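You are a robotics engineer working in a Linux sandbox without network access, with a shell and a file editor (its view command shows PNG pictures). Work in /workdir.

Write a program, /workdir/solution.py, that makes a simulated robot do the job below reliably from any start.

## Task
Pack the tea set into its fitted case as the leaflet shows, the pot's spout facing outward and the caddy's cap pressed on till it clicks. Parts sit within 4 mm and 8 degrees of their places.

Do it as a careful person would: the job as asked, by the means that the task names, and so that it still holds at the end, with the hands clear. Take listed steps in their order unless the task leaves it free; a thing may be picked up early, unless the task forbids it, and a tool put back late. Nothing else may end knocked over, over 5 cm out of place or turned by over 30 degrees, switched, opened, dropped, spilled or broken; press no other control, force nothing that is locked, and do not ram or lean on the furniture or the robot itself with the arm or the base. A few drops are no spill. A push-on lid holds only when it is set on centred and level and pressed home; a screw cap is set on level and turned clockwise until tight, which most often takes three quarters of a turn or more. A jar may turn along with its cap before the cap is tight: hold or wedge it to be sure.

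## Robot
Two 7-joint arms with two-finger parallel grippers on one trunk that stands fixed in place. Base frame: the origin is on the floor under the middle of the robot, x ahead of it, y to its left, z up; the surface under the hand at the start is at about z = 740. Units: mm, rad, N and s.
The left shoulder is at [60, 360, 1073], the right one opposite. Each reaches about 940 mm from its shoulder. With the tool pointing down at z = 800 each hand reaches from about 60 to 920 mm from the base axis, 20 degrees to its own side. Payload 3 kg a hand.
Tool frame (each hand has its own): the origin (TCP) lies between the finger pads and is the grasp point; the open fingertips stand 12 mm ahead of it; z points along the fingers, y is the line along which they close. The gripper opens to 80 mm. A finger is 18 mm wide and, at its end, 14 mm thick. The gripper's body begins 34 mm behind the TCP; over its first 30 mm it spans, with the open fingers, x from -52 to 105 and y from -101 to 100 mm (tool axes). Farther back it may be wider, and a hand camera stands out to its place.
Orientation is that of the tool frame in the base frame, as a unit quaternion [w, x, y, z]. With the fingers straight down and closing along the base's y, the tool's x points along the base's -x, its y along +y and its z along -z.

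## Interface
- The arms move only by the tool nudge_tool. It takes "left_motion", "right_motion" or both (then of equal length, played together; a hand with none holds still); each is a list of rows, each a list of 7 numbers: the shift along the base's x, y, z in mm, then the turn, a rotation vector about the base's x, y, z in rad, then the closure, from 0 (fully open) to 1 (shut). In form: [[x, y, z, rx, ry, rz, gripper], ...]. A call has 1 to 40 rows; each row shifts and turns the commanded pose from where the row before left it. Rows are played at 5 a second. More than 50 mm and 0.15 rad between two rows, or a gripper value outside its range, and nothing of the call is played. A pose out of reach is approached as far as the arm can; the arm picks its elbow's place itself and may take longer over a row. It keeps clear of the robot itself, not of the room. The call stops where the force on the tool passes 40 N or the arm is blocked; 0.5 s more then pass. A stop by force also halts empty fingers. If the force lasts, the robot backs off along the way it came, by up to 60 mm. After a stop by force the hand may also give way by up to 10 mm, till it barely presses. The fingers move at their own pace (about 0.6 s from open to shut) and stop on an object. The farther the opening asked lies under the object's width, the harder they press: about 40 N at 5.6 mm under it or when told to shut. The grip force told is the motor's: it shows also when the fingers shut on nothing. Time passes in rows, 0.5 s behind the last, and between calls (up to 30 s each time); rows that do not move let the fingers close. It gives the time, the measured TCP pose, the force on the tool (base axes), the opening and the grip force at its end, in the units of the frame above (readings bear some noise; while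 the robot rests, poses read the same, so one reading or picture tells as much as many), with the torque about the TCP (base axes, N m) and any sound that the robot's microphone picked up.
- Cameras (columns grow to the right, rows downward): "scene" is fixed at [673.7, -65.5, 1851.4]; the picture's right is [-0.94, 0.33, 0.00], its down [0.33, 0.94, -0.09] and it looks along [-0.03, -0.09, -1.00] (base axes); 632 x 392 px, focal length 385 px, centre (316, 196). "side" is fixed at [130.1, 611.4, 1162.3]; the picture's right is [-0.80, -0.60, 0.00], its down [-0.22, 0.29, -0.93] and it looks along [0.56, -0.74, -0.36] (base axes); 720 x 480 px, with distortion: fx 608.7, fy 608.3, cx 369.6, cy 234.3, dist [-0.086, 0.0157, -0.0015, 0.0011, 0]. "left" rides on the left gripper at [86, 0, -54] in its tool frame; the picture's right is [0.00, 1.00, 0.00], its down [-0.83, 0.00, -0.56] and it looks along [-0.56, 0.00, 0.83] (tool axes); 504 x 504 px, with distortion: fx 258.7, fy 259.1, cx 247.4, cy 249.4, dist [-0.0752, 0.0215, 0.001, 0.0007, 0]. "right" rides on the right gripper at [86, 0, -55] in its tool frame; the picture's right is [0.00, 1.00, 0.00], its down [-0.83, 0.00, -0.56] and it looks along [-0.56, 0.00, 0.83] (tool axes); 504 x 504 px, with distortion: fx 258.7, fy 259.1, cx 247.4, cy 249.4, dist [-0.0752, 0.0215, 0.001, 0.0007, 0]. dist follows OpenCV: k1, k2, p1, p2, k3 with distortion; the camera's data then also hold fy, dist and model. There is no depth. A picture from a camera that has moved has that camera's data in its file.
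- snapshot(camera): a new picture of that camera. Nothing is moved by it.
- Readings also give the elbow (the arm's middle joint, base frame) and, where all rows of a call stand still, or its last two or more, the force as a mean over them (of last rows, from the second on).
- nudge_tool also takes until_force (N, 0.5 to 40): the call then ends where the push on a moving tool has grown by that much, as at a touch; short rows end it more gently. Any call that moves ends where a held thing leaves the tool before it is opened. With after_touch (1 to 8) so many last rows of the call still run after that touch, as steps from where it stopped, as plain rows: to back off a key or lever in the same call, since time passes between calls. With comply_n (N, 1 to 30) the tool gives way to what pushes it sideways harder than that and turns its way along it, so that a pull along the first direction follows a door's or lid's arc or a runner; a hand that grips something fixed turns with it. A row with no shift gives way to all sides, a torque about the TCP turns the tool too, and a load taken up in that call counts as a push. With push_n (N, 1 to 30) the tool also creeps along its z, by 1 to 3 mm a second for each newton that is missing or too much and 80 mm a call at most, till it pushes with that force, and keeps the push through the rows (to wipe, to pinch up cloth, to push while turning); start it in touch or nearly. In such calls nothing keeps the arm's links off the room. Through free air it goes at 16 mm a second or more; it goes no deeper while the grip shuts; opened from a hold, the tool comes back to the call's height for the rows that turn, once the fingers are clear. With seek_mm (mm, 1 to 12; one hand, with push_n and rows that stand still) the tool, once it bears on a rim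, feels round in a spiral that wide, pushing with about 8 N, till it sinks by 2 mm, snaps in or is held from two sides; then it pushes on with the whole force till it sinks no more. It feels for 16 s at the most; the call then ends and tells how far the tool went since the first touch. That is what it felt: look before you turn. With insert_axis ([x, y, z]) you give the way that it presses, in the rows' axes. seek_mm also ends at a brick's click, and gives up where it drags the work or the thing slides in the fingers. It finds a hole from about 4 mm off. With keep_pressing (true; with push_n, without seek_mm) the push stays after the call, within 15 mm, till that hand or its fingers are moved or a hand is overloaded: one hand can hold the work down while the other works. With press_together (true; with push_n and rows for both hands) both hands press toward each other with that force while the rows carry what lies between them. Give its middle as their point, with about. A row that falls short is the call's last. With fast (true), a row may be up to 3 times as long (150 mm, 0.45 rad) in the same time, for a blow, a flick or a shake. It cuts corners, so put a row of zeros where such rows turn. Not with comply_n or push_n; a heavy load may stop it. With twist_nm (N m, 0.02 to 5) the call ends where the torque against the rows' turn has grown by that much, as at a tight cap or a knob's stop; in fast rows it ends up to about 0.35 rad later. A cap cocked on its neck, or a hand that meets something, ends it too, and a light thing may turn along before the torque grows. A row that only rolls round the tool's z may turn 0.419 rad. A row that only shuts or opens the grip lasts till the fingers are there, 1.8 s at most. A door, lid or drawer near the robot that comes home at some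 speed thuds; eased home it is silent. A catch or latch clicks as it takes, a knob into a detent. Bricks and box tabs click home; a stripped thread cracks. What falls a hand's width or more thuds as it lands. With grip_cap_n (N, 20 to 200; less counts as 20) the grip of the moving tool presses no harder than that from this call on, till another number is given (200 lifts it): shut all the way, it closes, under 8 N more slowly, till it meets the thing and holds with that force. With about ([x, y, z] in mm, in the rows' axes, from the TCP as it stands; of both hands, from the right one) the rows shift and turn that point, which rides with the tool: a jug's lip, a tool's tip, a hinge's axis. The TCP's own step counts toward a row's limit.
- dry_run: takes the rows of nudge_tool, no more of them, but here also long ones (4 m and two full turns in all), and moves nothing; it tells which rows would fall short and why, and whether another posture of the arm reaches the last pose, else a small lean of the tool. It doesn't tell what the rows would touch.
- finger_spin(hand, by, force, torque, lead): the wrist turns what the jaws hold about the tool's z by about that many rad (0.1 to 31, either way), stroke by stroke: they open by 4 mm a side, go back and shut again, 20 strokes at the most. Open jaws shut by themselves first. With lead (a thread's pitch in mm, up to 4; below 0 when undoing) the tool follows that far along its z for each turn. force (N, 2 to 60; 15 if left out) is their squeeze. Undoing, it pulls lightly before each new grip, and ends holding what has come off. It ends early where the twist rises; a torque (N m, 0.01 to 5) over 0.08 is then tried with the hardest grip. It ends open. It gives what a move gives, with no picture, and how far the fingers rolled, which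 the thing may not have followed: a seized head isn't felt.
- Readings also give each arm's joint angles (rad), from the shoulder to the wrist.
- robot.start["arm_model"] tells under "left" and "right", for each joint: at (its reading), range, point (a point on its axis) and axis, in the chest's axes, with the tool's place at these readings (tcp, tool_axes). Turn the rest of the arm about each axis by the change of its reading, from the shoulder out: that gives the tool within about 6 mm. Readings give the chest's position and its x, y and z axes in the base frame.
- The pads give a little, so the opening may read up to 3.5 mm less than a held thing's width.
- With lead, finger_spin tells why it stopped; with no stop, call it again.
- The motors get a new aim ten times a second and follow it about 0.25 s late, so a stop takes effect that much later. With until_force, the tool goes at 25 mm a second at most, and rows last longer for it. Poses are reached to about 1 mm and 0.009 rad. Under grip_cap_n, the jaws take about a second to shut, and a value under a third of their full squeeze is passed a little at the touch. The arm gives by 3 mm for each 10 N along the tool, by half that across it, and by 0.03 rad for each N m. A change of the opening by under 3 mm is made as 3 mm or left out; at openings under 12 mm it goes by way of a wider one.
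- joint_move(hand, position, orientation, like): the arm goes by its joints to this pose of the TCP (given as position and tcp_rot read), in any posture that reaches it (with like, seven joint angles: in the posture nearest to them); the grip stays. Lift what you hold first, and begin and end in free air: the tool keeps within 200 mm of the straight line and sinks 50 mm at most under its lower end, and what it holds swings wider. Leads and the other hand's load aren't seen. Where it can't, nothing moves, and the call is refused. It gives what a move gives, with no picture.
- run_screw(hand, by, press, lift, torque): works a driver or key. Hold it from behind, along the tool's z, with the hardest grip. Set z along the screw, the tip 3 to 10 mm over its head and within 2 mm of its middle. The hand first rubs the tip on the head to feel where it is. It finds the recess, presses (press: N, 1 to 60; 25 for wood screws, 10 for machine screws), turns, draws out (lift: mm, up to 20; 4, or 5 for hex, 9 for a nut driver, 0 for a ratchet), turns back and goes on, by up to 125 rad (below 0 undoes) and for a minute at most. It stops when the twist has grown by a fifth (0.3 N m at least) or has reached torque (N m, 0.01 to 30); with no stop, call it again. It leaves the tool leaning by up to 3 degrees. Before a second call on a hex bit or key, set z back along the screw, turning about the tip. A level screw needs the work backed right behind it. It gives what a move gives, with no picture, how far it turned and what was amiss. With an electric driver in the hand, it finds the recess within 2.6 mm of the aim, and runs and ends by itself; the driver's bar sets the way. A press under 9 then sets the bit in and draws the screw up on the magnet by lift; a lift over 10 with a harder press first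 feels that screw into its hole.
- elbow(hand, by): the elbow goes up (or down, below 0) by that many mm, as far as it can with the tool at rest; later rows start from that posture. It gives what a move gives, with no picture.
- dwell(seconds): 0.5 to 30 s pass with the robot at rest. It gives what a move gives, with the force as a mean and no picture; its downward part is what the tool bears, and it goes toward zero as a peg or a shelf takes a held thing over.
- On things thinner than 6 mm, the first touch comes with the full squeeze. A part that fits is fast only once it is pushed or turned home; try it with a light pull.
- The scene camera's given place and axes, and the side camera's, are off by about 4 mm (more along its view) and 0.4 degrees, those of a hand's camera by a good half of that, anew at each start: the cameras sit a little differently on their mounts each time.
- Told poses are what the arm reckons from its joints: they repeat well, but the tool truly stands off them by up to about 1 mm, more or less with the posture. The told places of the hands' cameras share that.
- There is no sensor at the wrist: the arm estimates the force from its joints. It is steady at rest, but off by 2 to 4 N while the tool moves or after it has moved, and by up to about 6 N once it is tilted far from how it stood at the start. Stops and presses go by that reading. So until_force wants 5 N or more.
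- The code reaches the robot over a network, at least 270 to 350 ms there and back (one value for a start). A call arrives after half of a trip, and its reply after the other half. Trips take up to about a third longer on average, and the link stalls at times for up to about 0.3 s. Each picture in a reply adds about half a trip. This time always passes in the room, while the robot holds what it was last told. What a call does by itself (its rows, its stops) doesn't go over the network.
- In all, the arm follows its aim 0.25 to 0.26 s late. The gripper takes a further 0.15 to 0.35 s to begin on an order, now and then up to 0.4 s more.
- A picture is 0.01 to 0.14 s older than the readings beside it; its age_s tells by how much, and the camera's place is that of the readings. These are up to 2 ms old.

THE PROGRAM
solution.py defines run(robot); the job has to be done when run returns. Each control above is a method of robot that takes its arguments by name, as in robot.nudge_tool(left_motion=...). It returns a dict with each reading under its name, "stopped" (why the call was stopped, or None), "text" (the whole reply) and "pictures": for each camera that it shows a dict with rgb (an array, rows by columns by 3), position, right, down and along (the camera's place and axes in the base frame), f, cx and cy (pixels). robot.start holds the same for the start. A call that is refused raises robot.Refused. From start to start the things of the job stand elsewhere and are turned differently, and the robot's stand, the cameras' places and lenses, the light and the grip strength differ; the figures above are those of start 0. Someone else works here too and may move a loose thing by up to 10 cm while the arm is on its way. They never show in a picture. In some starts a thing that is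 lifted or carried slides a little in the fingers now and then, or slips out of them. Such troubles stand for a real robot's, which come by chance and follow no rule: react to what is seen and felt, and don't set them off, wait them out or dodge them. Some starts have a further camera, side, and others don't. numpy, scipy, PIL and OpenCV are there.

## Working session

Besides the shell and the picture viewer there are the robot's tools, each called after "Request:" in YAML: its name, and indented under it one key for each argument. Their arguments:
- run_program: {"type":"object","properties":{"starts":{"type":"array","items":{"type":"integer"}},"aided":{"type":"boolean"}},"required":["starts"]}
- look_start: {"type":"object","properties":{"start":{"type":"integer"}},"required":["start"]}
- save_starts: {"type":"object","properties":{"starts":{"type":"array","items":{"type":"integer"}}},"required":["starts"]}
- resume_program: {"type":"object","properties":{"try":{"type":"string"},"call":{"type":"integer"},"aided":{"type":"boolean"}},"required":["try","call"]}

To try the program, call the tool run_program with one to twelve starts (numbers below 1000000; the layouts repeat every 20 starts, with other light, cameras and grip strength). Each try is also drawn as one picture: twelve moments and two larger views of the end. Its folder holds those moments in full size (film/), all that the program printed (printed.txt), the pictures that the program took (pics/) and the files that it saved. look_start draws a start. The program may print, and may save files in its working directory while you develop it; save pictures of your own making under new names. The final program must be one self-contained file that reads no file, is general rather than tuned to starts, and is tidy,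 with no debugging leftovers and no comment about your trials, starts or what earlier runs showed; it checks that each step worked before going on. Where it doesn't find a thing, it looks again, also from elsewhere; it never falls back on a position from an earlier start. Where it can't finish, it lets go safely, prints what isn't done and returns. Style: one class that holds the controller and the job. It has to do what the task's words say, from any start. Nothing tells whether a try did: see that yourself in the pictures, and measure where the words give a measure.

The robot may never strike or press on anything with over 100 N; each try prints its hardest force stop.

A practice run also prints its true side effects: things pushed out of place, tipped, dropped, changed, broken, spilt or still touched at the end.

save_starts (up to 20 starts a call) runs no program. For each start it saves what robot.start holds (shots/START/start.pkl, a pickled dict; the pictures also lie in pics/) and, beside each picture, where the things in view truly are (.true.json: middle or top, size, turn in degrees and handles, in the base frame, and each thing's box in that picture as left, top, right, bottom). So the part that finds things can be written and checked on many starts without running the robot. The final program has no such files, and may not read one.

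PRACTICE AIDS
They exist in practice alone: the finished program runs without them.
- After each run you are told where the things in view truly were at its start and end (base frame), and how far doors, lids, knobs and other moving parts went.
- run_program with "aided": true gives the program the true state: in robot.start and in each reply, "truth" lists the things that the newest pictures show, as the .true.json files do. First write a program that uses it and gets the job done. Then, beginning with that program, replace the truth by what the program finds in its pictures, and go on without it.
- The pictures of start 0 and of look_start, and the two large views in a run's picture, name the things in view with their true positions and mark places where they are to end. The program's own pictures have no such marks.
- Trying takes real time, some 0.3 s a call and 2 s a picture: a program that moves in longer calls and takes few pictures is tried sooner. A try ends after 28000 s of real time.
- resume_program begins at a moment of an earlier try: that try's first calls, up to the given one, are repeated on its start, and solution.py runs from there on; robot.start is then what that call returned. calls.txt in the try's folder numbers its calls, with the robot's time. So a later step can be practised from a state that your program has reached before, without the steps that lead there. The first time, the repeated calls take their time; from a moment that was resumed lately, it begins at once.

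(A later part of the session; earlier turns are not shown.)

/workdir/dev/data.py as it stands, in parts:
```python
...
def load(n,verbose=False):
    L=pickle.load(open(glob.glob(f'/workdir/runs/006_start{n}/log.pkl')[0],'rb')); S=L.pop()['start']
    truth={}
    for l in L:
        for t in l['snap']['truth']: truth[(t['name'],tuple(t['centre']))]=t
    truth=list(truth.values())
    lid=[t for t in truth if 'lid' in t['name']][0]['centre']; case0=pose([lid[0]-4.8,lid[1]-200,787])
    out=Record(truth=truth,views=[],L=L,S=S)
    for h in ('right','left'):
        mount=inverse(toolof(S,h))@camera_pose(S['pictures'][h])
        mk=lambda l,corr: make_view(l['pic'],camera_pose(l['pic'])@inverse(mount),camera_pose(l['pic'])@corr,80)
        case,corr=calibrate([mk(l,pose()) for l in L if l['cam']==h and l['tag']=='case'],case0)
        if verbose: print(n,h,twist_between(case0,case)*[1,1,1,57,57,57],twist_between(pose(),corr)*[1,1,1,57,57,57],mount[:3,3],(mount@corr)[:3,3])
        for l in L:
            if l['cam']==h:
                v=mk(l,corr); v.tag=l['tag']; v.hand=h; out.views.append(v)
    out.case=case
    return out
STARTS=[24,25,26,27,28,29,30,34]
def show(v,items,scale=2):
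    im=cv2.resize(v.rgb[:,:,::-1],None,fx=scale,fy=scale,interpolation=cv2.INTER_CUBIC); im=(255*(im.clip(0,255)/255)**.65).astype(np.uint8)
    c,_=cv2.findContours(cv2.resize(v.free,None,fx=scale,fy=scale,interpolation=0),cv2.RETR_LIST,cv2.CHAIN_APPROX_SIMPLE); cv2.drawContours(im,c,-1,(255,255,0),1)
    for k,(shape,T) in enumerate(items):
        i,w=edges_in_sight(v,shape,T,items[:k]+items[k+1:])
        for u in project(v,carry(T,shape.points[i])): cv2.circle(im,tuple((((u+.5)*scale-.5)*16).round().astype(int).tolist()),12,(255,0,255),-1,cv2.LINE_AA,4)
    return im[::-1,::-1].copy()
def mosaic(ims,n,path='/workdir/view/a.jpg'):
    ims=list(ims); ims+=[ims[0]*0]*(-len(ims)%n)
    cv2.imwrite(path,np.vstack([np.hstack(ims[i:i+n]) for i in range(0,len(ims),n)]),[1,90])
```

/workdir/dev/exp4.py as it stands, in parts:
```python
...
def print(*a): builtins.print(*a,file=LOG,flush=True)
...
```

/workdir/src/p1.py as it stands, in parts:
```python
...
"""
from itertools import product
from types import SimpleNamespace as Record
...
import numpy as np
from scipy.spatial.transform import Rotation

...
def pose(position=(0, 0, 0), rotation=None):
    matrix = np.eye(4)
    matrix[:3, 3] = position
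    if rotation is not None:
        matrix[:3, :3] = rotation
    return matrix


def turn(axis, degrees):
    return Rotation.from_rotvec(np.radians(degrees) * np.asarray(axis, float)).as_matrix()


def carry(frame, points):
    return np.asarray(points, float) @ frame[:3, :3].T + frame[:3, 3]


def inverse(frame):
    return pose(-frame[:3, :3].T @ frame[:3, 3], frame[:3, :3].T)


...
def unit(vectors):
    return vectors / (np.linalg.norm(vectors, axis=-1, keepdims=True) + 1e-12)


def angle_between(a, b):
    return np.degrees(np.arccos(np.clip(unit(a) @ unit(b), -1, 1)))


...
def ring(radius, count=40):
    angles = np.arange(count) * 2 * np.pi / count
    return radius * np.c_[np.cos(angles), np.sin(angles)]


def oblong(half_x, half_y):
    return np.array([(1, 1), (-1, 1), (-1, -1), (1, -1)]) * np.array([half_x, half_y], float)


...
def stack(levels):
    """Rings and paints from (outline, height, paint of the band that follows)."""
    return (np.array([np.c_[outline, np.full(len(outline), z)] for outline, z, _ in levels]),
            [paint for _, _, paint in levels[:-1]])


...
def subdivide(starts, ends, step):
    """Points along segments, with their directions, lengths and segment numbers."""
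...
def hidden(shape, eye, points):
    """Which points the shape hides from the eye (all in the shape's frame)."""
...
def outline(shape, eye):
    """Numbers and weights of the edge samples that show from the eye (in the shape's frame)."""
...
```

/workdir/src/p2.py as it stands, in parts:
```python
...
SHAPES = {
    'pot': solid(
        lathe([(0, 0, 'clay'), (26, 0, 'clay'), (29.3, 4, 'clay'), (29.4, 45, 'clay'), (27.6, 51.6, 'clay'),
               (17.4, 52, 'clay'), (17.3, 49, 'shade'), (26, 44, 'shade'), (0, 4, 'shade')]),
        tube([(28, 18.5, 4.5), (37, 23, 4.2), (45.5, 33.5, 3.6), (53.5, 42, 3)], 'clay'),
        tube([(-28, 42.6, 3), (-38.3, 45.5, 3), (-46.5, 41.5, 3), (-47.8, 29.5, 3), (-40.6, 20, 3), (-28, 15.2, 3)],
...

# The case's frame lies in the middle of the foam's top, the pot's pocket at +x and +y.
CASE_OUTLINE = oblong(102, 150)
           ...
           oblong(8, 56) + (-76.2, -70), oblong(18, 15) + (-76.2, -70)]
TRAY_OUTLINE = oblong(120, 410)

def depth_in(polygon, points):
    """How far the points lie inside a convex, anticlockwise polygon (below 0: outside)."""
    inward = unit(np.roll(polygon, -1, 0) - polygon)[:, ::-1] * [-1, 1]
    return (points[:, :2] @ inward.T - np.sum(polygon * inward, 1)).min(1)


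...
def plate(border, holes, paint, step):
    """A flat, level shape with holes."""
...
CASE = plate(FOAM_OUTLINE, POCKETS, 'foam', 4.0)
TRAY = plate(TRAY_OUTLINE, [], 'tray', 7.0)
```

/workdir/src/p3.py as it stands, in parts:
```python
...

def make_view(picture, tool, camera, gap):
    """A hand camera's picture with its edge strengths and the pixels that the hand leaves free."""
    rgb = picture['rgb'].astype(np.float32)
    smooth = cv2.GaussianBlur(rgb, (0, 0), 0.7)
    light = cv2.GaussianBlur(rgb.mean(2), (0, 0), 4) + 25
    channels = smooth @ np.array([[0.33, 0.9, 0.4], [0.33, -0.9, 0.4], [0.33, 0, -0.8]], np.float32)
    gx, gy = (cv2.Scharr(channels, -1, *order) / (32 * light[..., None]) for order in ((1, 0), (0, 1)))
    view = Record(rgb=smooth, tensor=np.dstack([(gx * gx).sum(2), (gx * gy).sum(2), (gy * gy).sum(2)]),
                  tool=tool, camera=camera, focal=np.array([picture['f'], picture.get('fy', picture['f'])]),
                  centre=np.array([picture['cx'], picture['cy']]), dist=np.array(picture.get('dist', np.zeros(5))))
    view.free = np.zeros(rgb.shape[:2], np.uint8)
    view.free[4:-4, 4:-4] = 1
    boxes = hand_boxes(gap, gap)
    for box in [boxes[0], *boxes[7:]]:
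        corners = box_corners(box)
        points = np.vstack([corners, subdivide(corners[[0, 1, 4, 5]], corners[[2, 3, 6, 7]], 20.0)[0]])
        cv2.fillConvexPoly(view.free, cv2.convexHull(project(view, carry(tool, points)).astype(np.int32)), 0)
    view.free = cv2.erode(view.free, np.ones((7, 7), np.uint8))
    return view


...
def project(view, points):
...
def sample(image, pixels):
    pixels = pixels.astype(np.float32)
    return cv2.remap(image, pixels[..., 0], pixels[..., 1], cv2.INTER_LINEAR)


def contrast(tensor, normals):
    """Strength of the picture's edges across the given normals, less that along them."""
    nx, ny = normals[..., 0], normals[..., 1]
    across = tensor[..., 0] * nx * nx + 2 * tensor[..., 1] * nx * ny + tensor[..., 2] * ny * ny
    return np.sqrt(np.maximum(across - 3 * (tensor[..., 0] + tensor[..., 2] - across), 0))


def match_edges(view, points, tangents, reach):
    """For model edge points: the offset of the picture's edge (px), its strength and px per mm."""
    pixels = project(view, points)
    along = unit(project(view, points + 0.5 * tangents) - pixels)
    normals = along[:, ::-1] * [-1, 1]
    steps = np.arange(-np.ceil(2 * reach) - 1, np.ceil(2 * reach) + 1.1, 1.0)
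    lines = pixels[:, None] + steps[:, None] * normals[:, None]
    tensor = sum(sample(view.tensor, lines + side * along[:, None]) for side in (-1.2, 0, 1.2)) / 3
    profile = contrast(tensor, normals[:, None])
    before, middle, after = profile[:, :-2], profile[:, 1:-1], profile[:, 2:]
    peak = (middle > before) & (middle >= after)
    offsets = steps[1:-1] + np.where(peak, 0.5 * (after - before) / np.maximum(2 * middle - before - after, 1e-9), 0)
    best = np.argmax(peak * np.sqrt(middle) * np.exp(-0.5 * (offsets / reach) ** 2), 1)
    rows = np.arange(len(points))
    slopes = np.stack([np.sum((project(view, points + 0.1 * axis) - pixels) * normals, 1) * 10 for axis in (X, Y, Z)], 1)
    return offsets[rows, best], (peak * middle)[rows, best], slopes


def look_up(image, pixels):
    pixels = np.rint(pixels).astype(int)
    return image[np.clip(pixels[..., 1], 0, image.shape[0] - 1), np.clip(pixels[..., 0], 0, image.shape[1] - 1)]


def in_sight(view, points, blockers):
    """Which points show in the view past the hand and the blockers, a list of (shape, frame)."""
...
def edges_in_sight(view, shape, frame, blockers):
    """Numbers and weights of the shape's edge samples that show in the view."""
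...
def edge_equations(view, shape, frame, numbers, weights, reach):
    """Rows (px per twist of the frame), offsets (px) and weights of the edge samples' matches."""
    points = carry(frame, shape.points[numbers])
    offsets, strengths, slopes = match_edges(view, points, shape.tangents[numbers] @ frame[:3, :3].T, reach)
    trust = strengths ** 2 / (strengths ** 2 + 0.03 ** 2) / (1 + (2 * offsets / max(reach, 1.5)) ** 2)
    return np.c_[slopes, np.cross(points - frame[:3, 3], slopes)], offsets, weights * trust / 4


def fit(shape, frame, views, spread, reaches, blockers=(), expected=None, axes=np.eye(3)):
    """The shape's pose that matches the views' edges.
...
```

View /workdir/start0/pics/000_scene.png

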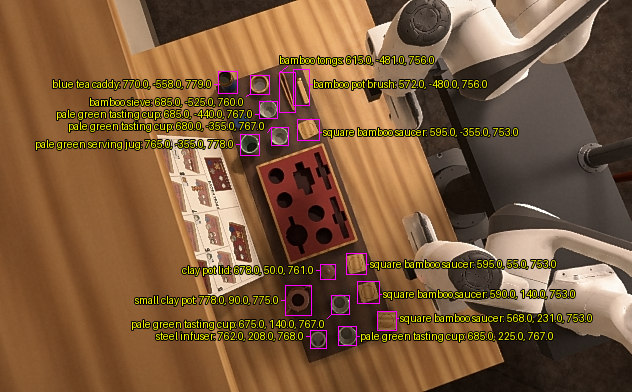

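View /workdir/start0/pics/000_side.png

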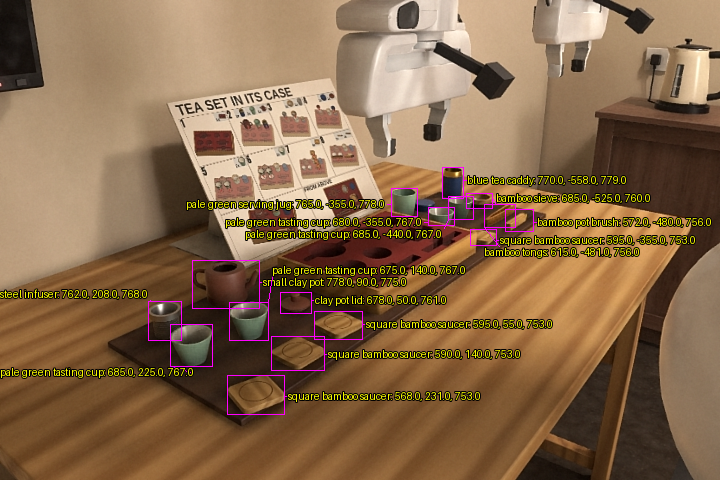

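```bash
cd /workdir/dev; cat > t2.py <<'E'
from data import *
D={}
for n in STARTS:
    d=load(n); D[n]=d
    if n==24: print(d.truth[0])
    print(n, carry(d.case,[0,0,0]), [(t['name'].split()[-1],np.round(carry(inverse(d.case),t['centre']),0).astype(int).tolist(),round(t['tilt'])) for t in d.truth] if n in(24,26) else '')
ims=[]
for n in (24,26):
    d=D[n]
    v,u=np.mgrid[0:420,0:1100]; P=carry(d.case,np.stack([220-v*1.0,550-u*1.0,-38+0*u],-1))
    R=[np.where(look_up(x.free,project(x,P))[...,None]>0,sample(x.rgb,project(x,P)),np.nan) for x in d.views]
    import warnings; warnings.simplefilter('ignore')
    im=np.nan_to_num(np.nanmedian(R,0))[:,:,::-1]; im=(255*(im.clip(0,255)/255)**.65).astype(np.uint8).copy()
    for k in range(-500,501,50):
        cv2.putText(im,str(k),(550-k-10,10),0,.35,(0,255,255),1); cv2.putText(im,str(k),(0,220-k+4),0,.35,(0,255,255),1)
        for k2 in range(-200,221,50): cv2.circle(im,(550-k,220-k2),1,(0,255,0),-1)
    ims.append(im)
mosaic(ims,1)
E
time python3 t2.py
```

```text
{'name': 'small clay pot', 'centre': [710.0, 145.0, 775.0], 'size': [106.0, 59.0, 52.0], 'yaw': -82.0, 'tilt': 0, 'foot_top_z': [749.0, 801.0]}
24 [ 623.88 -100.59  788.13] [('pot', [86, 246, -13], 0), ('infuser', [115, 393, -20], 0), ('lid', [4, 201, -27], 0), ('jug', [91, -204, -10], 0), ('sieve', [11, -374, -28], 0), ('caddy', [92, -437, -13], 18), ('cup', [1, 291, -21], 0), ('cup', [11, 414, -21], 0), ('cup', [6, -204, -21], 0), ('cup', [-44, -275, -21], 0), ('saucer', [-79, 206, -35], 0), ('saucer', [-275, 359, -44], 0), ('saucer', [-79, 376, -35], 0), ('saucer', [-79, -204, -35], 0), ('tongs', [-28, -501, -41], 0), ('brush', [-102, -329, -32], 0)]
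25 [573.38   0.45 787.97] 
26 [ 573.22 -100.41  787.45] [('pot', [106, 279, -12], 0), ('infuser', [169, 383, -28], 82), ('lid', [5, 200, -26], 0), ('jug', [92, -204, -9], 0), ('sieve', [33, -409, -27], 0), ('caddy', [109, -409, -8], 0), ('cup', [1, 290, -20], 0), ('cup', [24, 455, -28], 74), ('cup', [7, -205, -20], 0), ('cup', [12, -290, -20], 0), ('saucer', [-78, 205, -34], 0), ('saucer', [-240, 391, -43], 0), ('saucer', [-73, 390, -34], 0), ('saucer', [-78, -205, -34], 0), ('tongs', [-58, -331, -31], 0), ('brush', [-101, -330, -31], 0)]
27 [573.33 -50.31 786.8 ] 
28 [623.02   1.23 787.8 ] 
29 [ 674.47 -148.47  787.2 ] 
30 [573.31  50.34 787.64] 
34 [573.93 -99.59 787.76] 
real	0m14.476s
user	0m11.564s
sys	0m2.881s
```

View /workdir/view/a.jpg

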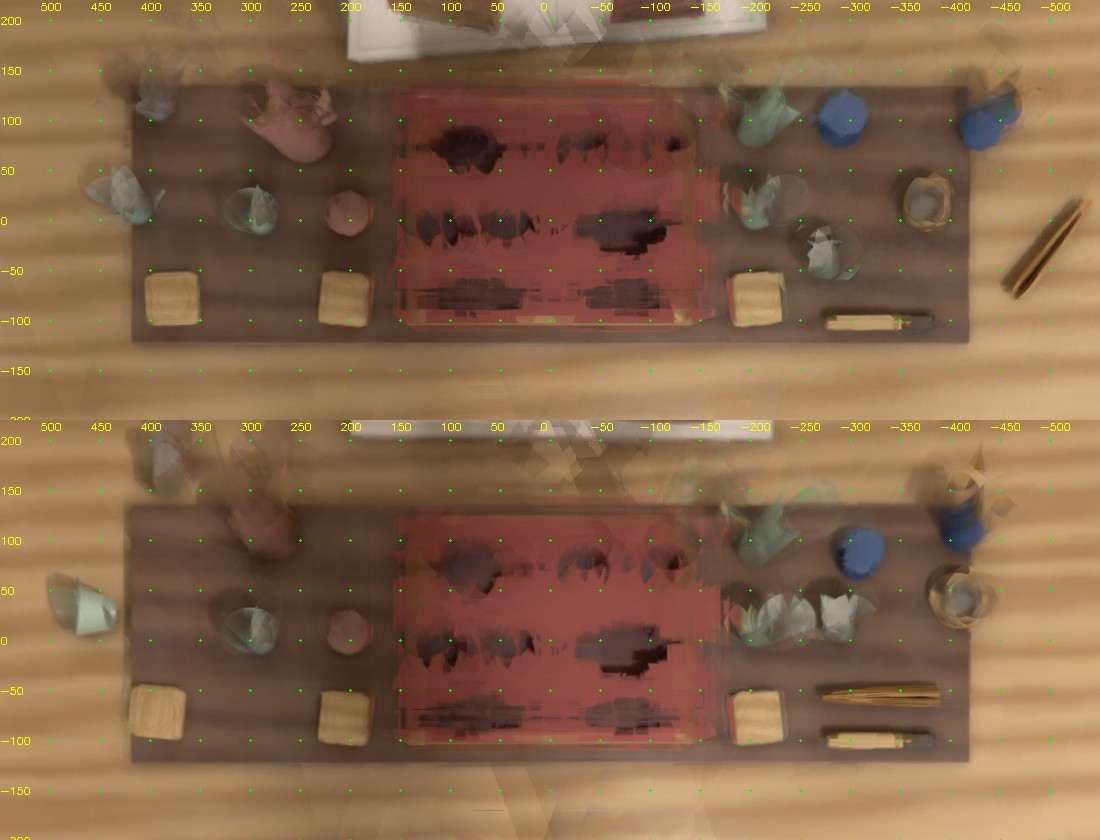

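```bash
cd /workdir; sed -i 's/^TRAY_OUTLINE = oblong(120, 410)/TRAY_OUTLINE = oblong(128.5, 418)/' src/p2.py; cd dev; cat >> data.py <<'E'
def cached(n):
    import os
    f=f'/workdir/dev/cache{n}.pkl'
    if not os.path.exists(f):
        d=load(n); pickle.dump(Record(truth=d.truth,case=d.case,v=[(l['pic'],l['tag'],l['cam']) for h in('right','left') for l in d.L if l['cam']==h],cams=[(v.tool,v.camera) for v in d.views]),open(f,'wb'))
    c=pickle.load(open(f,'rb')); views=[]
    for (pic,tag,h),(tool,cam) in zip(c.v,c.cams):
        v=make_view(pic,tool,cam,80); v.tag=tag; v.hand=h; views.append(v)
    return Record(truth=c.truth,case=c.case,views=views)
def truth_parts(d):
    out=[]
    for t in d.truth:
        k=t['name'].split()[-1]
        if t['tilt']>2: continue
        yaw=t['yaw']+(180 if k=='pot' else 0)
        out.append((k,pose([*t['centre'][:2],t['foot_top_z'][0]],turn(Z,yaw))))
    return out
E
cat > t3.py <<'E'
from data import *
from collections import defaultdict
S={}
for n in STARTS:
    d=cached(n)
    parts=truth_parts(d); items=[(SHAPES[k],T) for k,T in parts]+[(CASE,d.case)]
    tray=d.case@pose([6.5,0,-38])
    table=plate(oblong(60,400),[],'table',7.); 
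    for h in('right','left'):
        C=defaultdict(list); per=[]
        for v in d.views:
            if v.hand!=h: continue
            eye=v.camera[:3,3]
            for i,(sh,T) in enumerate(items+[(TRAY,tray),(table,d.case@pose([-200,0,-47]))]):
                if sh in(SHAPES['jug'],) and 0: continue
                P=carry(T,sh.skin); N=sh.normals@T[:3,:3].T
                m=np.flatnonzero((unit(eye-P)*N).sum(1)>.35)
                if len(m)>300: m=np.random.choice(m,300,replace=False)
                m=m[in_sight(v,P[m],items)]
                col=look_up(v.rgb,project(v,P[m]))
                for p in set(sh.paints[m]): C[p].append(col[sh.paints[m]==p])
                if sh is TRAY and len(m)>20: per.append(np.median(col,0)[0])
        S[n,h]={p:np.vstack(c) for p,c in C.items()}
        print(n,h,'tray',np.median(S[n,h]['tray'],0),'foam',np.median(S[n,h]['foam'],0),'per view',np.array(per).round().astype(int))
pickle.dump(S,open('col.pkl','wb'))
def ch(c): 
    l=np.log(c+4); return np.c_[l[:,0]-l[:,1],l[:,2]-l[:,1],l.mean(1)]
for p in ['tray','table','clay','green','glaze','blue','brass','steel','bamboo','cane','bristle','foam']:
  for ref in ['foam','tray']:
    M=[];Q=[]
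    for k,C in S.items():
        if p in C and len(C[p])>20:
            c=ch(C[p])-np.median(ch(C[ref]),0); M.append(np.median(c,0)); Q.append((np.percentile(c,84,0)-np.percentile(c,16,0))/2)
    print(p.ljust(8),ref,np.mean(M,0),'between',np.std(M,0),'within',np.mean(Q,0),end=' | ')
  print()
E
time python3 t3.py
```

```text
Traceback (most recent call last):
  File "/workdir/dev/t3.py", line 15, in <module>
    if sh in(SHAPES['jug'],) and 0: continue
       ^^^^^^^^^^^^^^^^^^^^^
ValueError: operands could not be broadcast together with shapes (480,3,3) (800,3,3) 

real	0m2.257s
user	0m2.048s
sys	0m0.389s
```

```bash
cd /workdir/dev; sed -i '/and 0: continue/d' t3.py; time python3 t3.py
```

```text
24 right tray [50.98 33.61 23.78] foam [90.97 35.09 29.25] per view [49 39 45 39 47 63 55 57 57 50 53]
24 left tray [44.01 26.99 18.05] foam [80.57 28.96 23.1 ] per view [39 40 45 39 40 48 53 42 47 46]
25 right tray [68.4  47.82 32.04] foam [84.06 31.8  22.8 ] per view [57 61 46 59 39 83 80 91 81 72 82]
25 left tray [69.56 47.98 33.44] foam [102.93  41.05  32.48] per view [65 41 66 48 81 83 84 68 67 69]
26 right tray [53.21 34.12 25.34] foam [100.77  38.5   32.32] per view [41 34 38 39 35 77 62 67 61 56 63]
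26 left tray [47.41 29.35 20.24] foam [97.61 38.99 30.6 ] per view [48 39 49 49 46 61 48 47 40 52]
27 right tray [52.64 31.76 20.33] foam [89.41 30.68 23.3 ] per view [50 42 37 46 48 58 63 57 59 58 51]
27 left tray [50.92 31.49 20.77] foam [89.54 31.96 24.75] per view [54 44 47 53 55 53 52 48 53 51]
28 right tray [54.63 33.55 22.32] foam [85.   28.9  22.52] per view [54 48 47 56 45 58 61 61 64 58 55]
28 left tray [45.09 28.32 18.68] foam [75.9  26.88 20.8 ] per view [36 37 42 36 54 56 45 45 49 47]
29 right tray [60.78 39.93 28.31] foam [106.36  42.79  34.73] per view [47 29 45 33 64 72 69 70 66 64 67]
29 left tray [38.79 23.28 13.13] foam [71.54 23.65 15.7 ] per view [41 36 37 32 44 45 41 39 37 39]
30 right tray [46.26 31.   20.34] foam [69.47 26.03 20.32] per view [51 38 32 37 38 44 51 54 48 50 51]
30 left tray [47.39 30.33 19.5 ] foam [87.3  32.02 25.1 ] per view [44 36 38 44 46 53 51 51 51 49]
34 right tray [53.33 31.   19.91] foam [96.64 34.2  26.13] per view [48 40 42 39 38 62 62 62 56 56 57]
34 left tray [50.76 32.21 22.3 ] foam [101.43  39.17  31.97] per view [46 46 51 41 49 61 61 50 52 56]
tray     foam [-0.53 -0.12 -0.22] between [0.01 0.03 0.14] within [0.12 0.12 0.48] | tray     tray [0. 0. 0.] between [0. 0. 0.] within [0.12 0.12 0.48] | 
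table    foam [-0.59 -0.3   0.75] between [0.02 0.04 0.17] within [0.04 0.07 0.27] | table    tray [-0.06 -0.18  0.97] between [0.01 0.02 0.11] within [0.04 0.07 0.27] | 
clay     foam [-0.41 -0.12  0.06] between [0.03 0.04 0.26] within [0.05 0.05 0.29] | clay     tray [0.12 0.   0.27] between [0.02 0.03 0.23] within [0.05 0.05 0.29] | 
green    foam [-1.01 -0.05  0.31] between [0.04 0.03 0.16] within [0.08 0.07 0.5 ] | green    tray [-0.48  0.07  0.53] between [0.03 0.03 0.12] within [0.08 0.07 0.5 ] | 
glaze    foam [-0.84  0.01  0.67] between [0.02 0.03 0.16] within [0.05 0.04 0.38] | glaze    tray [-0.31  0.13  0.89] between [0.01 0.01 0.06] within [0.05 0.04 0.38] | 
blue     foam [-1.11  0.58 -0.29] between [0.13 0.07 0.29] within [0.2  0.13 0.33] | blue     tray [-0.58  0.72 -0.06] between [0.12 0.07 0.18] within [0.2  0.13 0.33] | 
brass    foam [-0.55 -0.68  0.16] between [0.02 0.06 0.2 ] within [0.08 0.28 0.39] | brass    tray [-0.02 -0.56  0.32] between [0.01 0.04 0.06] within [0.08 0.28 0.39] | 
steel    foam [-0.74  0.    0.15] between [0.03 0.06 0.13] within [0.07 0.09 0.31] | steel    tray [-0.2   0.12  0.34] between [0.03 0.03 0.15] within [0.07 0.09 0.31] | 
bamboo   foam [-0.6  -0.37  0.72] between [0.02 0.04 0.17] within [0.04 0.07 0.25] | bamboo   tray [-0.07 -0.25  0.93] between [0.01 0.01 0.07] within [0.04 0.07 0.25] | 
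cane     foam [-0.48 -0.45  0.42] between [0.05 0.12 0.3 ] within [0.08 0.23 0.54] | cane     tray [ 0.05 -0.33  0.64] between [0.04 0.12 0.23] within [0.08 0.23 0.54] | 
bristle  foam [-0.66 -0.07  0.04] between [0.03 0.06 0.17] within [0.05 0.1  0.2 ] | bristle  tray [-0.13  0.06  0.25] between [0.03 0.06 0.11] within [0.05 0.1  0.2 ] | 
foam     foam [0. 0. 0.] between [0. 0. 0.] within [0.1  0.12 0.24] | foam     tray [0.53 0.12 0.22] between [0.01 0.03 0.14] within [0.1  0.12 0.24] | 
real	0m17.032s
user	0m16.358s
sys	0m0.658s
```

```bash
cd /workdir; cat > src/p4.py <<'E'
# ---------------------------------------------------------------- finding things

# Tints, less the foam's tint in the same camera: mean and spread.
PAINTS = {'foam': [(0, 0, 0), (0.14, 0.14, 0.6)], 'paper': [(-0.82, 0.02, 1.2), (0.1, 0.12, 0.4)],
          'clay': [(-0.4, -0.12, 0.1), (0.07, 0.08, 0.55)], 'green': [(-1.02, -0.05, 0.3), (0.09, 0.1, 0.8)],
          'glaze': [(-0.84, 0.01, 0.7), (0.08, 0.08, 0.6)], 'blue': [(-1.2, 0.65, -0.3), (0.3, 0.25, 0.7)],
          'brass': [(-0.55, -0.65, 0.2), (0.12, 0.3, 0.8)], 'steel': [(-0.75, 0, 0.2), (0.09, 0.12, 0.7)],
          'bamboo': [(-0.59, -0.38, 0.65), (0.08, 0.11, 0.45)], 'cane': [(-0.48, -0.47, 0.4), (0.11, 0.2, 0.6)],
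          'bristle': [(-0.66, -0.07, 0), (0.09, 0.12, 0.5)], 'shade': [(-0.7, -0.1, -0.3), (0.5, 0.5, 1.0)]}
USUAL_FOAM = np.array([0.9, -0.2, 3.85])
EDGE_DIRECTIONS = 8
TILE = 36.0


def tint(rgb):
    """log(red / green), log(blue / green) and log(brightness)."""
    return np.log(rgb + 4) @ np.array([[1, 0, 1 / 3], [-1, -1, 1 / 3], [0, 1, 1 / 3]], np.float32)


def likeness(tints, paint):
    mean, spread = np.array(PAINTS[paint], np.float32)
    return 1 / (1 + (np.sum(((tints - mean) / spread) ** 2, -1) / 4) ** 2)


def skin_in_sight(view, shape, frame, blockers, count):
    """Numbers of up to count surface samples that show in the view."""
    eye = carry(inverse(frame), view.camera[:3, 3])
    numbers = facing_skin(shape, eye, count)
    return numbers[in_sight(view, carry(frame, shape.skin[numbers]), blockers)]


def facing_skin(shape, eye, count):
    numbers = np.flatnonzero(np.sum(unit(eye - shape.skin) * shape.normals, 1) > 0.35)
    numbers = numbers[np.linspace(0, len(numbers) - 1, min(count, len(numbers))).astype(int)]
    return numbers[~hidden(shape, eye, shape.skin[numbers])]


def support(shape, frame, views, blockers=()):
    """How well the views bear out a shape at a pose: shares of matching edges and colour, mm of edge seen."""
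    seen, matched, colours = 1e-6, 0.0, []
    for view in views:
        numbers, weights = edges_in_sight(view, shape, frame, blockers)
        if len(numbers):
            offsets, strengths, slopes = match_edges(view, carry(frame, shape.points[numbers]),
                                                     shape.tangents[numbers] @ frame[:3, :3].T, 1.5)
            slack = 0.6 + 0.4 * np.linalg.norm(slopes, axis=1)
            matched += weights @ (sureness(strengths) * np.exp(-0.5 * (offsets / slack) ** 2))
            seen += weights.sum()
            numbers = skin_in_sight(view, shape, frame, blockers, 60)
            tints = tint(look_up(view.rgb, project(view, carry(frame, shape.skin[numbers])))) - view.foam
            colours += [likeness(tints[shape.paints[numbers] == paint], paint) for paint in set(shape.paints[numbers])]
    colour = np.concatenate(colours).mean() if colours else 0.0
    return Record(edges=matched / seen, colour=colour, seen=seen, weight=(matched - 0.3 * seen) * colour,
                  score=matched / (seen + 15) * min(1, 0.2 + 1.4 * colour))


def best_plate(shape, paint, frames, views):
    """The frame at which the plate covers its paint in the views and has none of it round its border."""
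    border = subdivide(shape.corners, np.roll(shape.corners, -1, 0), 20.0)[0]
    inside = shape.skin[np.random.default_rng(0).choice(len(shape.skin), 150)]
    points = np.vstack([border * 0.95, inside, border * 1.1])
    signs = np.r_[np.ones(len(border) + len(inside)), -np.ones(len(border)) * 2]
    frames = np.array(frames)
    world = points @ frames[:, :3, :3].transpose(0, 2, 1) + frames[:, None, :3, 3]
    scores = sum(look_up((likeness(tint(view.rgb) - view.foam, paint) - 0.3) * view.free, project(view, world)) @ signs
                 for view in views)
    return frames[np.argmax(scores)]


@cache
def resting_poses(kind):
    """Poses in which the part can lie with its middle over the origin of a level surface."""
    shape, traits, poses = SHAPES[kind], KINDS[kind], []
    for tilt in traits.rests:
        alike = traits.symmetry if tilt % 180 == 0 else 1
        for yaw in np.arange(0, 360 / alike, 600 / shape.radius):
            rotation = turn(Z, yaw) @ turn(X, tilt)
            poses.append(pose([*-(rotation @ shape.middle)[:2], -(shape.corners @ rotation[2]).min()], rotation))
    return np.array(poses)


@cache
def template(kind, direction):
    """Edge samples, their tangents, surface samples and their paints' numbers as seen from a direction."""
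    shape = SHAPES[kind]
    eye = shape.middle + 270 * unit(np.array(direction, float))
    numbers, weights = outline(shape, eye)
    numbers = numbers[np.searchsorted(np.cumsum(weights), (np.arange(40) + 0.5) / 40 * weights.sum())]
    skin = facing_skin(shape, eye, 60)
    skin = skin[np.linspace(0, len(skin) - 1, 16).astype(int)]
    return (np.vstack([shape.points[numbers], shape.skin[skin]]), shape.tangents[numbers],
            [list(PAINTS).index(paint) for paint in shape.paints[skin]])


def evidence(view):
    """Maps of how well each pixel bears out an edge of each direction, followed by one for each paint."""
    normals = ring(1, 2 * EDGE_DIRECTIONS)[:EDGE_DIRECTIONS].astype(np.float32)
    edges = [cv2.GaussianBlur(cv2.dilate(sureness(contrast(view.tensor, normal) / 1.5), np.ones((3, 3))), (0, 0), 1.2)
             for normal in normals]
    tints = tint(cv2.blur(view.rgb, (3, 3))) - view.foam
    return np.where(view.free, edges + [likeness(tints, paint) for paint in PAINTS], np.float32(0.2))


def proposals(view, kinds, spots):
    """Rough poses of parts that rest near the spots, as (score, kind, frame)."""
    maps = evidence(view)
    busy = cv2.dilate(cv2.blur(maps[:EDGE_DIRECTIONS].max(0), (31, 31)), np.ones((31, 31)))
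    pixels = project(view, spots + 15 * Z)
    usable = (look_up(view.free, pixels) > 0) & (look_up(busy, pixels) > 0.25)
    steps = np.array(list(product(*[np.arange(1.5 - TILE / 2, TILE / 2, 3)] * 2, [0])))
    for kind in kinds:
        layers = [EDGE_DIRECTIONS + list(PAINTS).index(paint) for paint in set(SHAPES[kind].paints) - {'shade'}]
        coloured = cv2.dilate(cv2.blur(maps[layers].max(0), (9, 9)), np.ones((55, 55)))
        rests = resting_poses(kind)
        for spot in spots[usable & (look_up(coloured, pixels) > 0.4)]:
            origins = rests[:, :3, 3] + spot
            eyes = np.einsum('ni,nij->nj', view.camera[:3, 3] - origins, rests[:, :3, :3]) - SHAPES[kind].middle
            points, tangents, paints = map(np.array, zip(*[
                template(kind, tuple(direction)) for direction in np.rint(5 * unit(eyes)).astype(int).tolist()]))
            points, tangents = (vectors @ rests[:, :3, :3].transpose(0, 2, 1) for vectors in (points, tangents))
            points += origins[:, None]
            places = project(view, points)
            along = project(view, points[:, :40] + tangents) - places[:, :40]
            directions = np.rint(np.arctan2(along[..., 0], -along[..., 1]) / np.pi * EDGE_DIRECTIONS).astype(int)
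            layer = np.hstack([directions % EDGE_DIRECTIONS, EDGE_DIRECTIONS + paints])
            middle = points.mean((0, 1))
            shifts = np.rint(project(view, middle + steps) - project(view, middle)).astype(int)
            places = np.clip(np.rint(places).astype(int), 0, np.array(maps.shape[:0:-1]) - 1)
            flat = np.ravel_multi_index((layer, places[..., 1], places[..., 0]), maps.shape)
            values = maps.take(flat[..., None] + shifts @ [1, maps.shape[2]], mode='clip')
            scores = values[:, :40].mean(1) * np.minimum(1, 0.2 + 1.4 * values[:, 40:].mean(1))
            rest, step = np.unravel_index(np.argmax(scores), scores.shape)
            yield scores[rest, step], kind, pose(spot + steps[step]) @ rests[rest]


def middle_of(part):
    return carry(part.frame, SHAPES[part.kind].middle)


def tilt_of(frame):
    return angle_between(frame[:3, 2], Z)


def nearest_views(views, point, count):
    """The views that show the point best."""
    showing = [view for view in views if look_up(view.free, project(view, point))]
    return sorted(showing, key=lambda view: np.linalg.norm(view.camera[:3, 3] - point)
                  * (1 + (np.linalg.norm(project(view, point) - view.centre) / 300) ** 2))[:count]


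def refine(kind, frame, views, blockers, reaches):
    """A part fitted to the views from a rough pose, with their support for it."""
    frame = fit(SHAPES[kind], frame, views, (10, 10, 5, 10, 10, 15), reaches, blockers)
    return Record(kind=kind, frame=frame, support=support(SHAPES[kind], frame, views, blockers))


def best_lookalike(part, views, blockers):
    """The best fit among the part's pose and those turned or upended poses that look much the same."""
    centre = pose(SHAPES[part.kind].middle * Z)
    fits = [refine(part.kind, part.frame @ centre @ pose(rotation=turn(Z, yaw) @ turn(X, roll)) @ inverse(centre),
                   views, blockers, (5, 3, 2, 1.5)) for yaw, roll in KINDS[part.kind].lookalikes]
    return max([part] + fits, key=lambda each: each.support.weight * (1 + 0.04 * each.frame[2, 2]))


def overlap(part, others):
    """The share of the part's surface that touches or enters the others."""
    if not others:
        return 0.0
    cloud = cKDTree(np.vstack([carry(other.frame, SHAPES[other.kind].skin[::3]) for other in others]))
    return np.mean(cloud.query(carry(part.frame, SHAPES[part.kind].skin[::7]), distance_upper_bound=6)[0] < 6)


def search(wanted, views, spots, known, case):
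    """Parts of the wanted kinds (a list with one entry for each part) that lie near the spots."""
    rough = sorted((each for view in views for each in proposals(view, set(wanted), spots)), key=lambda each: -each[0])
    blockers = [(CASE, case)] + [(SHAPES[part.kind], part.frame) for part in known]
    tried, fitted, found = [], [], []
    for score, kind, frame in rough:
        part = Record(kind=kind, frame=frame)
        same = [other for other in tried if other.kind == kind]
        repeats = sum(np.linalg.norm(middle_of(other) - middle_of(part)) < 25 for other in same)
        sure = [other for other in fitted if other.support.score > 0.6]
        if (score < 0.2 or repeats > 2 or len(same) >= 5 + 3 * wanted.count(kind)
                or overlap(part, known + [other for other in sure if other.kind == kind]) > 0.25):
            continue
        tried.append(part)
        fitted.append(refine(kind, frame, nearest_views(views, middle_of(part), 4), blockers, (6, 5, 4, 3, 2, 1.5)))
    for part in sorted(fitted, key=lambda each: -each.support.score):
        needed = wanted.count(part.kind) > sum(other.kind == part.kind for other in found)
        if needed and part.support.score > 0.25 and overlap(part, known + found) < 0.25:
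            part = best_lookalike(part, nearest_views(views, middle_of(part), 4), blockers)
            if part.support.score > LEAST_SUPPORT:
                found.append(part)
                blockers.append((SHAPES[part.kind], part.frame))
    return found


E
python3 - <<'E'
import re
p='/workdir/src/p1.py'; s=open(p).read()
s=s.replace("from itertools import product","from functools import cache\nfrom itertools import product").replace("from scipy.spatial.transform","from scipy.spatial import cKDTree\nfrom scipy.spatial.transform")
open(p,'w').write(s)
p='/workdir/src/p3.py'; s=open(p).read()
s=s.replace("def make_view(picture, tool, camera, gap):","def make_view(picture, tool, camera, gap, foam):")
s=s.replace("tool=tool, camera=camera, focal=np.array([picture['f'], picture.get('fy', picture['f'])]),","tool=tool, camera=camera, foam=np.float32(foam),\n                  focal=np.array([picture['f'], picture.get('fy', picture['f'])]),")
s=s.replace("def match_edges(","def sureness(strengths):\n    return strengths ** 2 / (strengths ** 2 + 0.025 ** 2)\n\n\ndef match_edges(")
s=s.replace("trust = strengths ** 2 / (strengths ** 2 + 0.03 ** 2) /","trust = sureness(strengths) /")
open(p,'w').write(s)
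p='/workdir/src/p2.py'; s=open(p).read()
s=s.replace("# The case's frame lies",'''# symmetry: how many turns about its own z leave a part as it was; rests: tilts at which it can lie still;
# lookalikes: (yaw, roll) of the poses that are easily taken for the true one.
ROUND = 360
UPENDED = [(0, 180)]
KINDS = {
    'pot': Record(symmetry=1, rests=(0, 90, -90, 180), lookalikes=[(180, 0), (0, 180), (180, 180)]),
    'jug': Record(symmetry=1, rests=(0, 83, 180), lookalikes=[(yaw, 0) for yaw in range(20, 360, 20)] + UPENDED),
    'caddy': Record(symmetry=ROUND, rests=(0, 19, 90, 180), lookalikes=UPENDED),
    'cap': Record(symmetry=ROUND, rests=(0, 180), lookalikes=UPENDED),
    'sieve': Record(symmetry=ROUND, rests=(0, 25, 180), lookalikes=UPENDED),
    'infuser': Record(symmetry=ROUND, rests=(0, 82, 180), lookalikes=UPENDED),
    'lid': Record(symmetry=ROUND, rests=(0, 137), lookalikes=UPENDED),
    'cup': Record(symmetry=ROUND, rests=(0, 74, 180), lookalikes=UPENDED),
    'saucer': Record(symmetry=4, rests=(0,), lookalikes=UPENDED),
    'tongs': Record(symmetry=1, rests=(0, 90), lookalikes=[(180, 0), (0, 90), (180, 90)]),
    'brush': Record(symmetry=1, rests=(0,), lookalikes=[(180, 0)]),
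}
LEAST_SUPPORT = 0.35

# The case's frame lies''')
open(p,'w').write(s)
p='/workdir/dev/data.py'; s=open(p).read()
s=s.replace("@corr,80)","@corr,80,USUAL_FOAM)").replace("v=make_view(pic,tool,cam,80);","v=make_view(pic,tool,cam,80,USUAL_FOAM);")
s=s.replace("    return Record(truth=c.truth","""    for h in('right','left'):
        f=np.median(np.vstack([tint(look_up(v.rgb,project(v,carry(c.case,CASE.skin[skin_in_sight(v,CASE,c.case,(),200)])))) for v in views if v.hand==h and v.tag=='case']),0)
        for v in views:
            if v.hand==h: v.foam=np.float32(f)
    return Record(truth=c.truth""")
s+='''
ALL=['caddy','jug','pot','sieve','infuser','lid','cap']+['cup']*4+['saucer']*4+['tongs','brush']
def spots_of(case):
    g=np.array(list(product(np.arange(-300,240,TILE),np.arange(-580,581,TILE),[0.])))
    g[:,2]=np.where(depth_in(CASE_OUTLINE,g)>0,0,np.where(depth_in(TRAY_OUTLINE+(6.5,0),g)>0,-38,-47))
    return carry(case,g[depth_in(CASE_OUTLINE,g)<0])
'''
open(p,'w').write(s)
E
cd dev; cat > t4.py <<'E'
from data import *
import cProfile,pstats
for n in map(int,sys.argv[1:]):
    d=cached(n); t=time.time()
    views=[v for v in d.views if v.tag=='survey']
    pr=cProfile.Profile(); pr.enable()
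    F=search(ALL,views,spots_of(d.case),[],d.case)
    pr.disable()
    print(n,len(F),round(time.time()-t,1))
    for p in F:
        T=[t for t in d.truth if t['name'].split()[-1]==p.kind]
        m=carry(p.frame,SHAPES[p.kind].middle*Z)
        t=min(T,key=lambda t:np.linalg.norm(m-t['centre'])) if T else dict(centre=m,tilt=0,yaw=0)
        yaw=np.degrees(np.arctan2(p.frame[1,0],p.frame[0,0]))
        print(' ',p.kind.ljust(8),m-t['centre'],'tilt %.0f/%.0f'%(tilt_of(p.frame),t['tilt']),'yaw %.0f/%.0f'%(yaw,t['yaw']) if KINDS[p.kind].symmetry<9 else '','e%.2f c%.2f s%.2f'%(p.support.edges,p.support.colour,p.support.score))
    if len(sys.argv)==2: pstats.Stats(pr).sort_stats('cumtime').print_stats(14)
E
python3 t4.py 24
```

```text
24 17 25.5
  cap      [0. 0. 0.] tilt 174/0  e0.73 c0.92 s0.72
  lid      [ 0.28 -0.67  1.61] tilt 2/0  e0.86 c0.93 s0.84
  sieve    [-0.69  0.14  0.72] tilt 0/0  e0.84 c0.85 s0.83
  saucer   [-0.53 -0.1   1.04] tilt 1/0 yaw 6/-84 e0.83 c0.95 s0.82
  caddy    [0.05 0.09 0.32] tilt 18/18  e0.81 c0.83 s0.81
  saucer   [ 0.51 -0.64  1.41] tilt 1/0 yaw -6/-96 e0.79 c0.93 s0.78
  brush    [-0.64 -0.18  0.83] tilt 1/0 yaw -90/-90 e0.78 c0.92 s0.77
  cup      [-0.72 -0.15  0.8 ] tilt 1/0  e0.77 c0.91 s0.76
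  saucer   [ 0.66 -0.79  1.77] tilt 1/0 yaw 2/-88 e0.76 c0.96 s0.76
  cup      [-0.46 -0.09  0.49] tilt 2/0  e0.76 c0.91 s0.75
  cup      [ 0.16 -0.83  2.21] tilt 1/0  e0.75 c0.88 s0.74
  cup      [ 0.15 -0.93  2.16] tilt 1/0  e0.75 c0.90 s0.74
  jug      [-0.89 -0.34  1.43] tilt 0/0 yaw -90/-90 e0.79 c0.87 s0.78
  saucer   [ 0.61 -0.85  0.48] tilt 1/0 yaw 76/166 e0.71 c0.95 s0.70
  pot      [ 0.47 -0.83  0.7 ] tilt 1/0 yaw 96/-82 e0.69 c0.78 s0.69
  infuser  [ 0.5  -0.49  1.37] tilt 1/0  e0.64 c0.88 s0.63
  tongs    [-84.24 431.94  -0.05] tilt 76/0 yaw 90/142 e0.61 c0.69 s0.60
         9505639 function calls (9453328 primitive calls) in 25.528 seconds

   Ordered by: cumulative time
   List reduced from 216 to 14 due to restriction <14>

   ncalls  tottime  percall  cumtime  percall filename:lineno(function)
        1    0.142    0.142   25.528   25.528 SRC:637(search)
110672/58361    0.054    0.000   17.140    0.000 {built-in method builtins.sorted}
     9379    0.017    0.000   17.081    0.002 SRC:639(<genexpr>)
     9390    4.264    0.000   17.065    0.002 SRC:568(proposals)
      144    0.002    0.000    7.122    0.049 SRC:615(refine)
      144    0.051    0.000    4.987    0.035 SRC:420(fit)
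    63310    2.732    0.000    3.752    0.000 SRC:333(project)
     2117    0.033    0.000    3.328    0.002 SRC:403(edges_in_sight)
     9378    3.323    0.000    3.323    0.000 {method 'take' of 'numpy.ndarray' objects}
   224058    2.911    0.000    2.911    0.000 {method 'reduce' of 'numpy.ufunc' objects}
     2682    0.151    0.000    2.585    0.001 SRC:383(in_sight)
     4608    0.288    0.000    2.347    0.001 SRC:158(outline)
     2491    0.102    0.000    2.308    0.001 SRC:546(template)
     3665    0.537    0.000    2.274    0.001 SRC:360(match_edges)
```

```bash
cd /workdir/dev; cat > t4.py <<'E'
from data import *
ims=[]
for n in map(int,sys.argv[1:]):
    d=cached(n); t=time.time()
    views=[v for v in d.views if v.tag=='survey']
    F=search(ALL,views,spots_of(d.case),[],d.case)
    print(n,len(F),round(time.time()-t,1),' '.join('%s%.2f'%(p.kind[:3],p.support.score) for p in F))
    for p in F:
        T=[t for t in d.truth if t['name'].split()[-1]==p.kind]
        m=carry(p.frame,SHAPES[p.kind].middle*Z)
        t=min(T,key=lambda t:np.linalg.norm(m-t['centre'])) if T else dict(centre=m,tilt=0,yaw=0)
        yaw=np.degrees(np.arctan2(p.frame[1,0],p.frame[0,0])); s=KINDS[p.kind].symmetry
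        dy=(yaw-t['yaw']-180*(p.kind=='pot')+180/s)%(360/s)-180/s
        if np.linalg.norm(m-t['centre'])>3.5 or abs(tilt_of(p.frame)-t['tilt'])>4 or abs(dy)>4:
            print(' ',p.kind.ljust(8),m-t['centre'],'tilt %.0f/%.0f'%(tilt_of(p.frame),t['tilt']),'yaw %.0f'%dy,'e%.2f c%.2f s%.2f'%(p.support.edges,p.support.colour,p.support.score))
            for pt in (m,t['centre']) if np.linalg.norm(m-t['centre'])>20 else (m,):
                v=nearest_views(views,np.array(pt),1)[0]; u=(503-project(v,np.array(pt)))*2; im=show(v,[(SHAPES[p.kind],p.frame)])
                im=cv2.getRectSubPix(im,(240,240),tuple(u)); cv2.putText(im,f'{n} {p.kind}',(2,12),0,.45,(0,255,255),1); ims.append(im)
mosaic(ims,5,f'/workdir/view/s{sys.argv[1]}.jpg')
E
(python3 t4.py 24 25 26 27 > o1 2>&1 &  python3 t4.py 28 29 30 34 > o2 2>&1; wait); cat o1 o2
```

```text
24 17 22.1 cap0.72 lid0.84 sie0.83 sau0.82 cad0.81 sau0.78 bru0.77 cup0.76 sau0.76 cup0.75 cup0.74 cup0.74 jug0.78 sau0.70 pot0.69 inf0.63 ton0.60
  cap      [0. 0. 0.] tilt 174/0 yaw 0 e0.73 c0.92 s0.72
  tongs    [-84.24 431.94  -0.05] tilt 76/0 yaw -52 e0.61 c0.69 s0.60
25 17 21.3 cap0.70 lid0.84 sau0.80 sau0.80 bru0.78 sau0.77 sau0.76 cup0.75 cad0.75 cup0.74 cup0.74 cup0.72 jug0.71 sie0.67 pot0.65 ton0.73 inf0.62
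  cap      [0. 0. 0.] tilt 173/0 yaw 0 e0.71 c0.87 s0.70
  jug      [0.02 0.07 0.39] tilt 1/0 yaw -7 e0.72 c0.88 s0.71
26 17 21.6 cap0.70 lid0.84 sau0.79 bru0.77 cup0.76 sau0.76 cad0.75 sau0.74 sau0.72 sie0.72 cup0.71 cup0.71 jug0.76 cup0.69 ton0.62 pot0.62 inf0.55
  cap      [0. 0. 0.] tilt 174/0 yaw -0 e0.71 c0.95 s0.70
  cup      [-0.31 -3.17  1.03] tilt 79/74 yaw -0 e0.70 c0.83 s0.69
  tongs    [ 3.1  -0.88 -1.58] tilt 4/0 yaw -2 e0.62 c0.75 s0.62
27 16 20.7 cap0.67 lid0.81 sie0.74 cad0.72 sau0.71 cup0.69 cup0.68 bru0.67 jug0.71 cup0.65 cup0.64 sau0.64 pot0.64 sau0.62 sau0.61 ton0.63
  cap      [0. 0. 0.] tilt 176/0 yaw 0 e0.68 c0.88 s0.67
28 17 23.6 cap0.69 lid0.79 bru0.78 sie0.73 sau0.68 cup0.68 cup0.68 cup0.67 sau0.66 sau0.66 cup0.66 cad0.66 sau0.63 jug0.66 inf0.56 pot0.56 ton0.48
  cap      [0. 0. 0.] tilt 175/0 yaw 0 e0.70 c0.87 s0.69
  brush    [ 0.18 -0.27  0.58] tilt 5/0 yaw -0 e0.79 c0.88 s0.78
  tongs    [230.42 341.07 -10.6 ] tilt 36/6 yaw 172 e0.49 c0.82 s0.48
29 17 20.1 lid0.83 cap0.70 sie0.77 bru0.76 sau0.76 sau0.74 sau0.74 cad0.73 cup0.72 cup0.72 cup0.72 sau0.72 pot0.67 cup0.67 jug0.72 inf0.54 ton0.51
  cap      [0. 0. 0.] tilt 175/0 yaw -0 e0.71 c0.91 s0.70
  cup      [ 0.63 -0.32  0.12] tilt 4/0 yaw 0 e0.73 c0.88 s0.72
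  tongs    [ 5.64  4.47 -2.53] tilt 29/0 yaw -0 e0.57 c0.50 s0.51
30 16 21.7 bru0.84 lid0.83 cap0.69 sau0.80 jug0.80 sau0.79 cad0.79 sau0.79 cup0.76 cup0.75 cup0.75 cup0.74 sau0.73 sie0.73 pot0.66 ton0.77
  cap      [0. 0. 0.] tilt 175/0 yaw -0 e0.70 c0.85 s0.69
34 17 19.8 cap0.73 lid0.84 sau0.82 bru0.79 cad0.79 cup0.77 sau0.77 cup0.77 sie0.76 jug0.78 sau0.73 sau0.72 cup0.72 pot0.68 inf0.68 ton0.68 cup0.61
  cap      [0. 0. 0.] tilt 175/0 yaw -0 e0.74 c0.94 s0.73
  jug      [-0.26 -0.27  0.74] tilt 0/0 yaw -9 e0.79 c0.92 s0.78
  tongs    [ 2.6  -0.32 -3.34] tilt 5/0 yaw -3 e0.68 c0.65 s0.68
  cup      [-0.04 -3.27  1.76] tilt 81/74 yaw -0 e0.62 c0.74 s0.61
```

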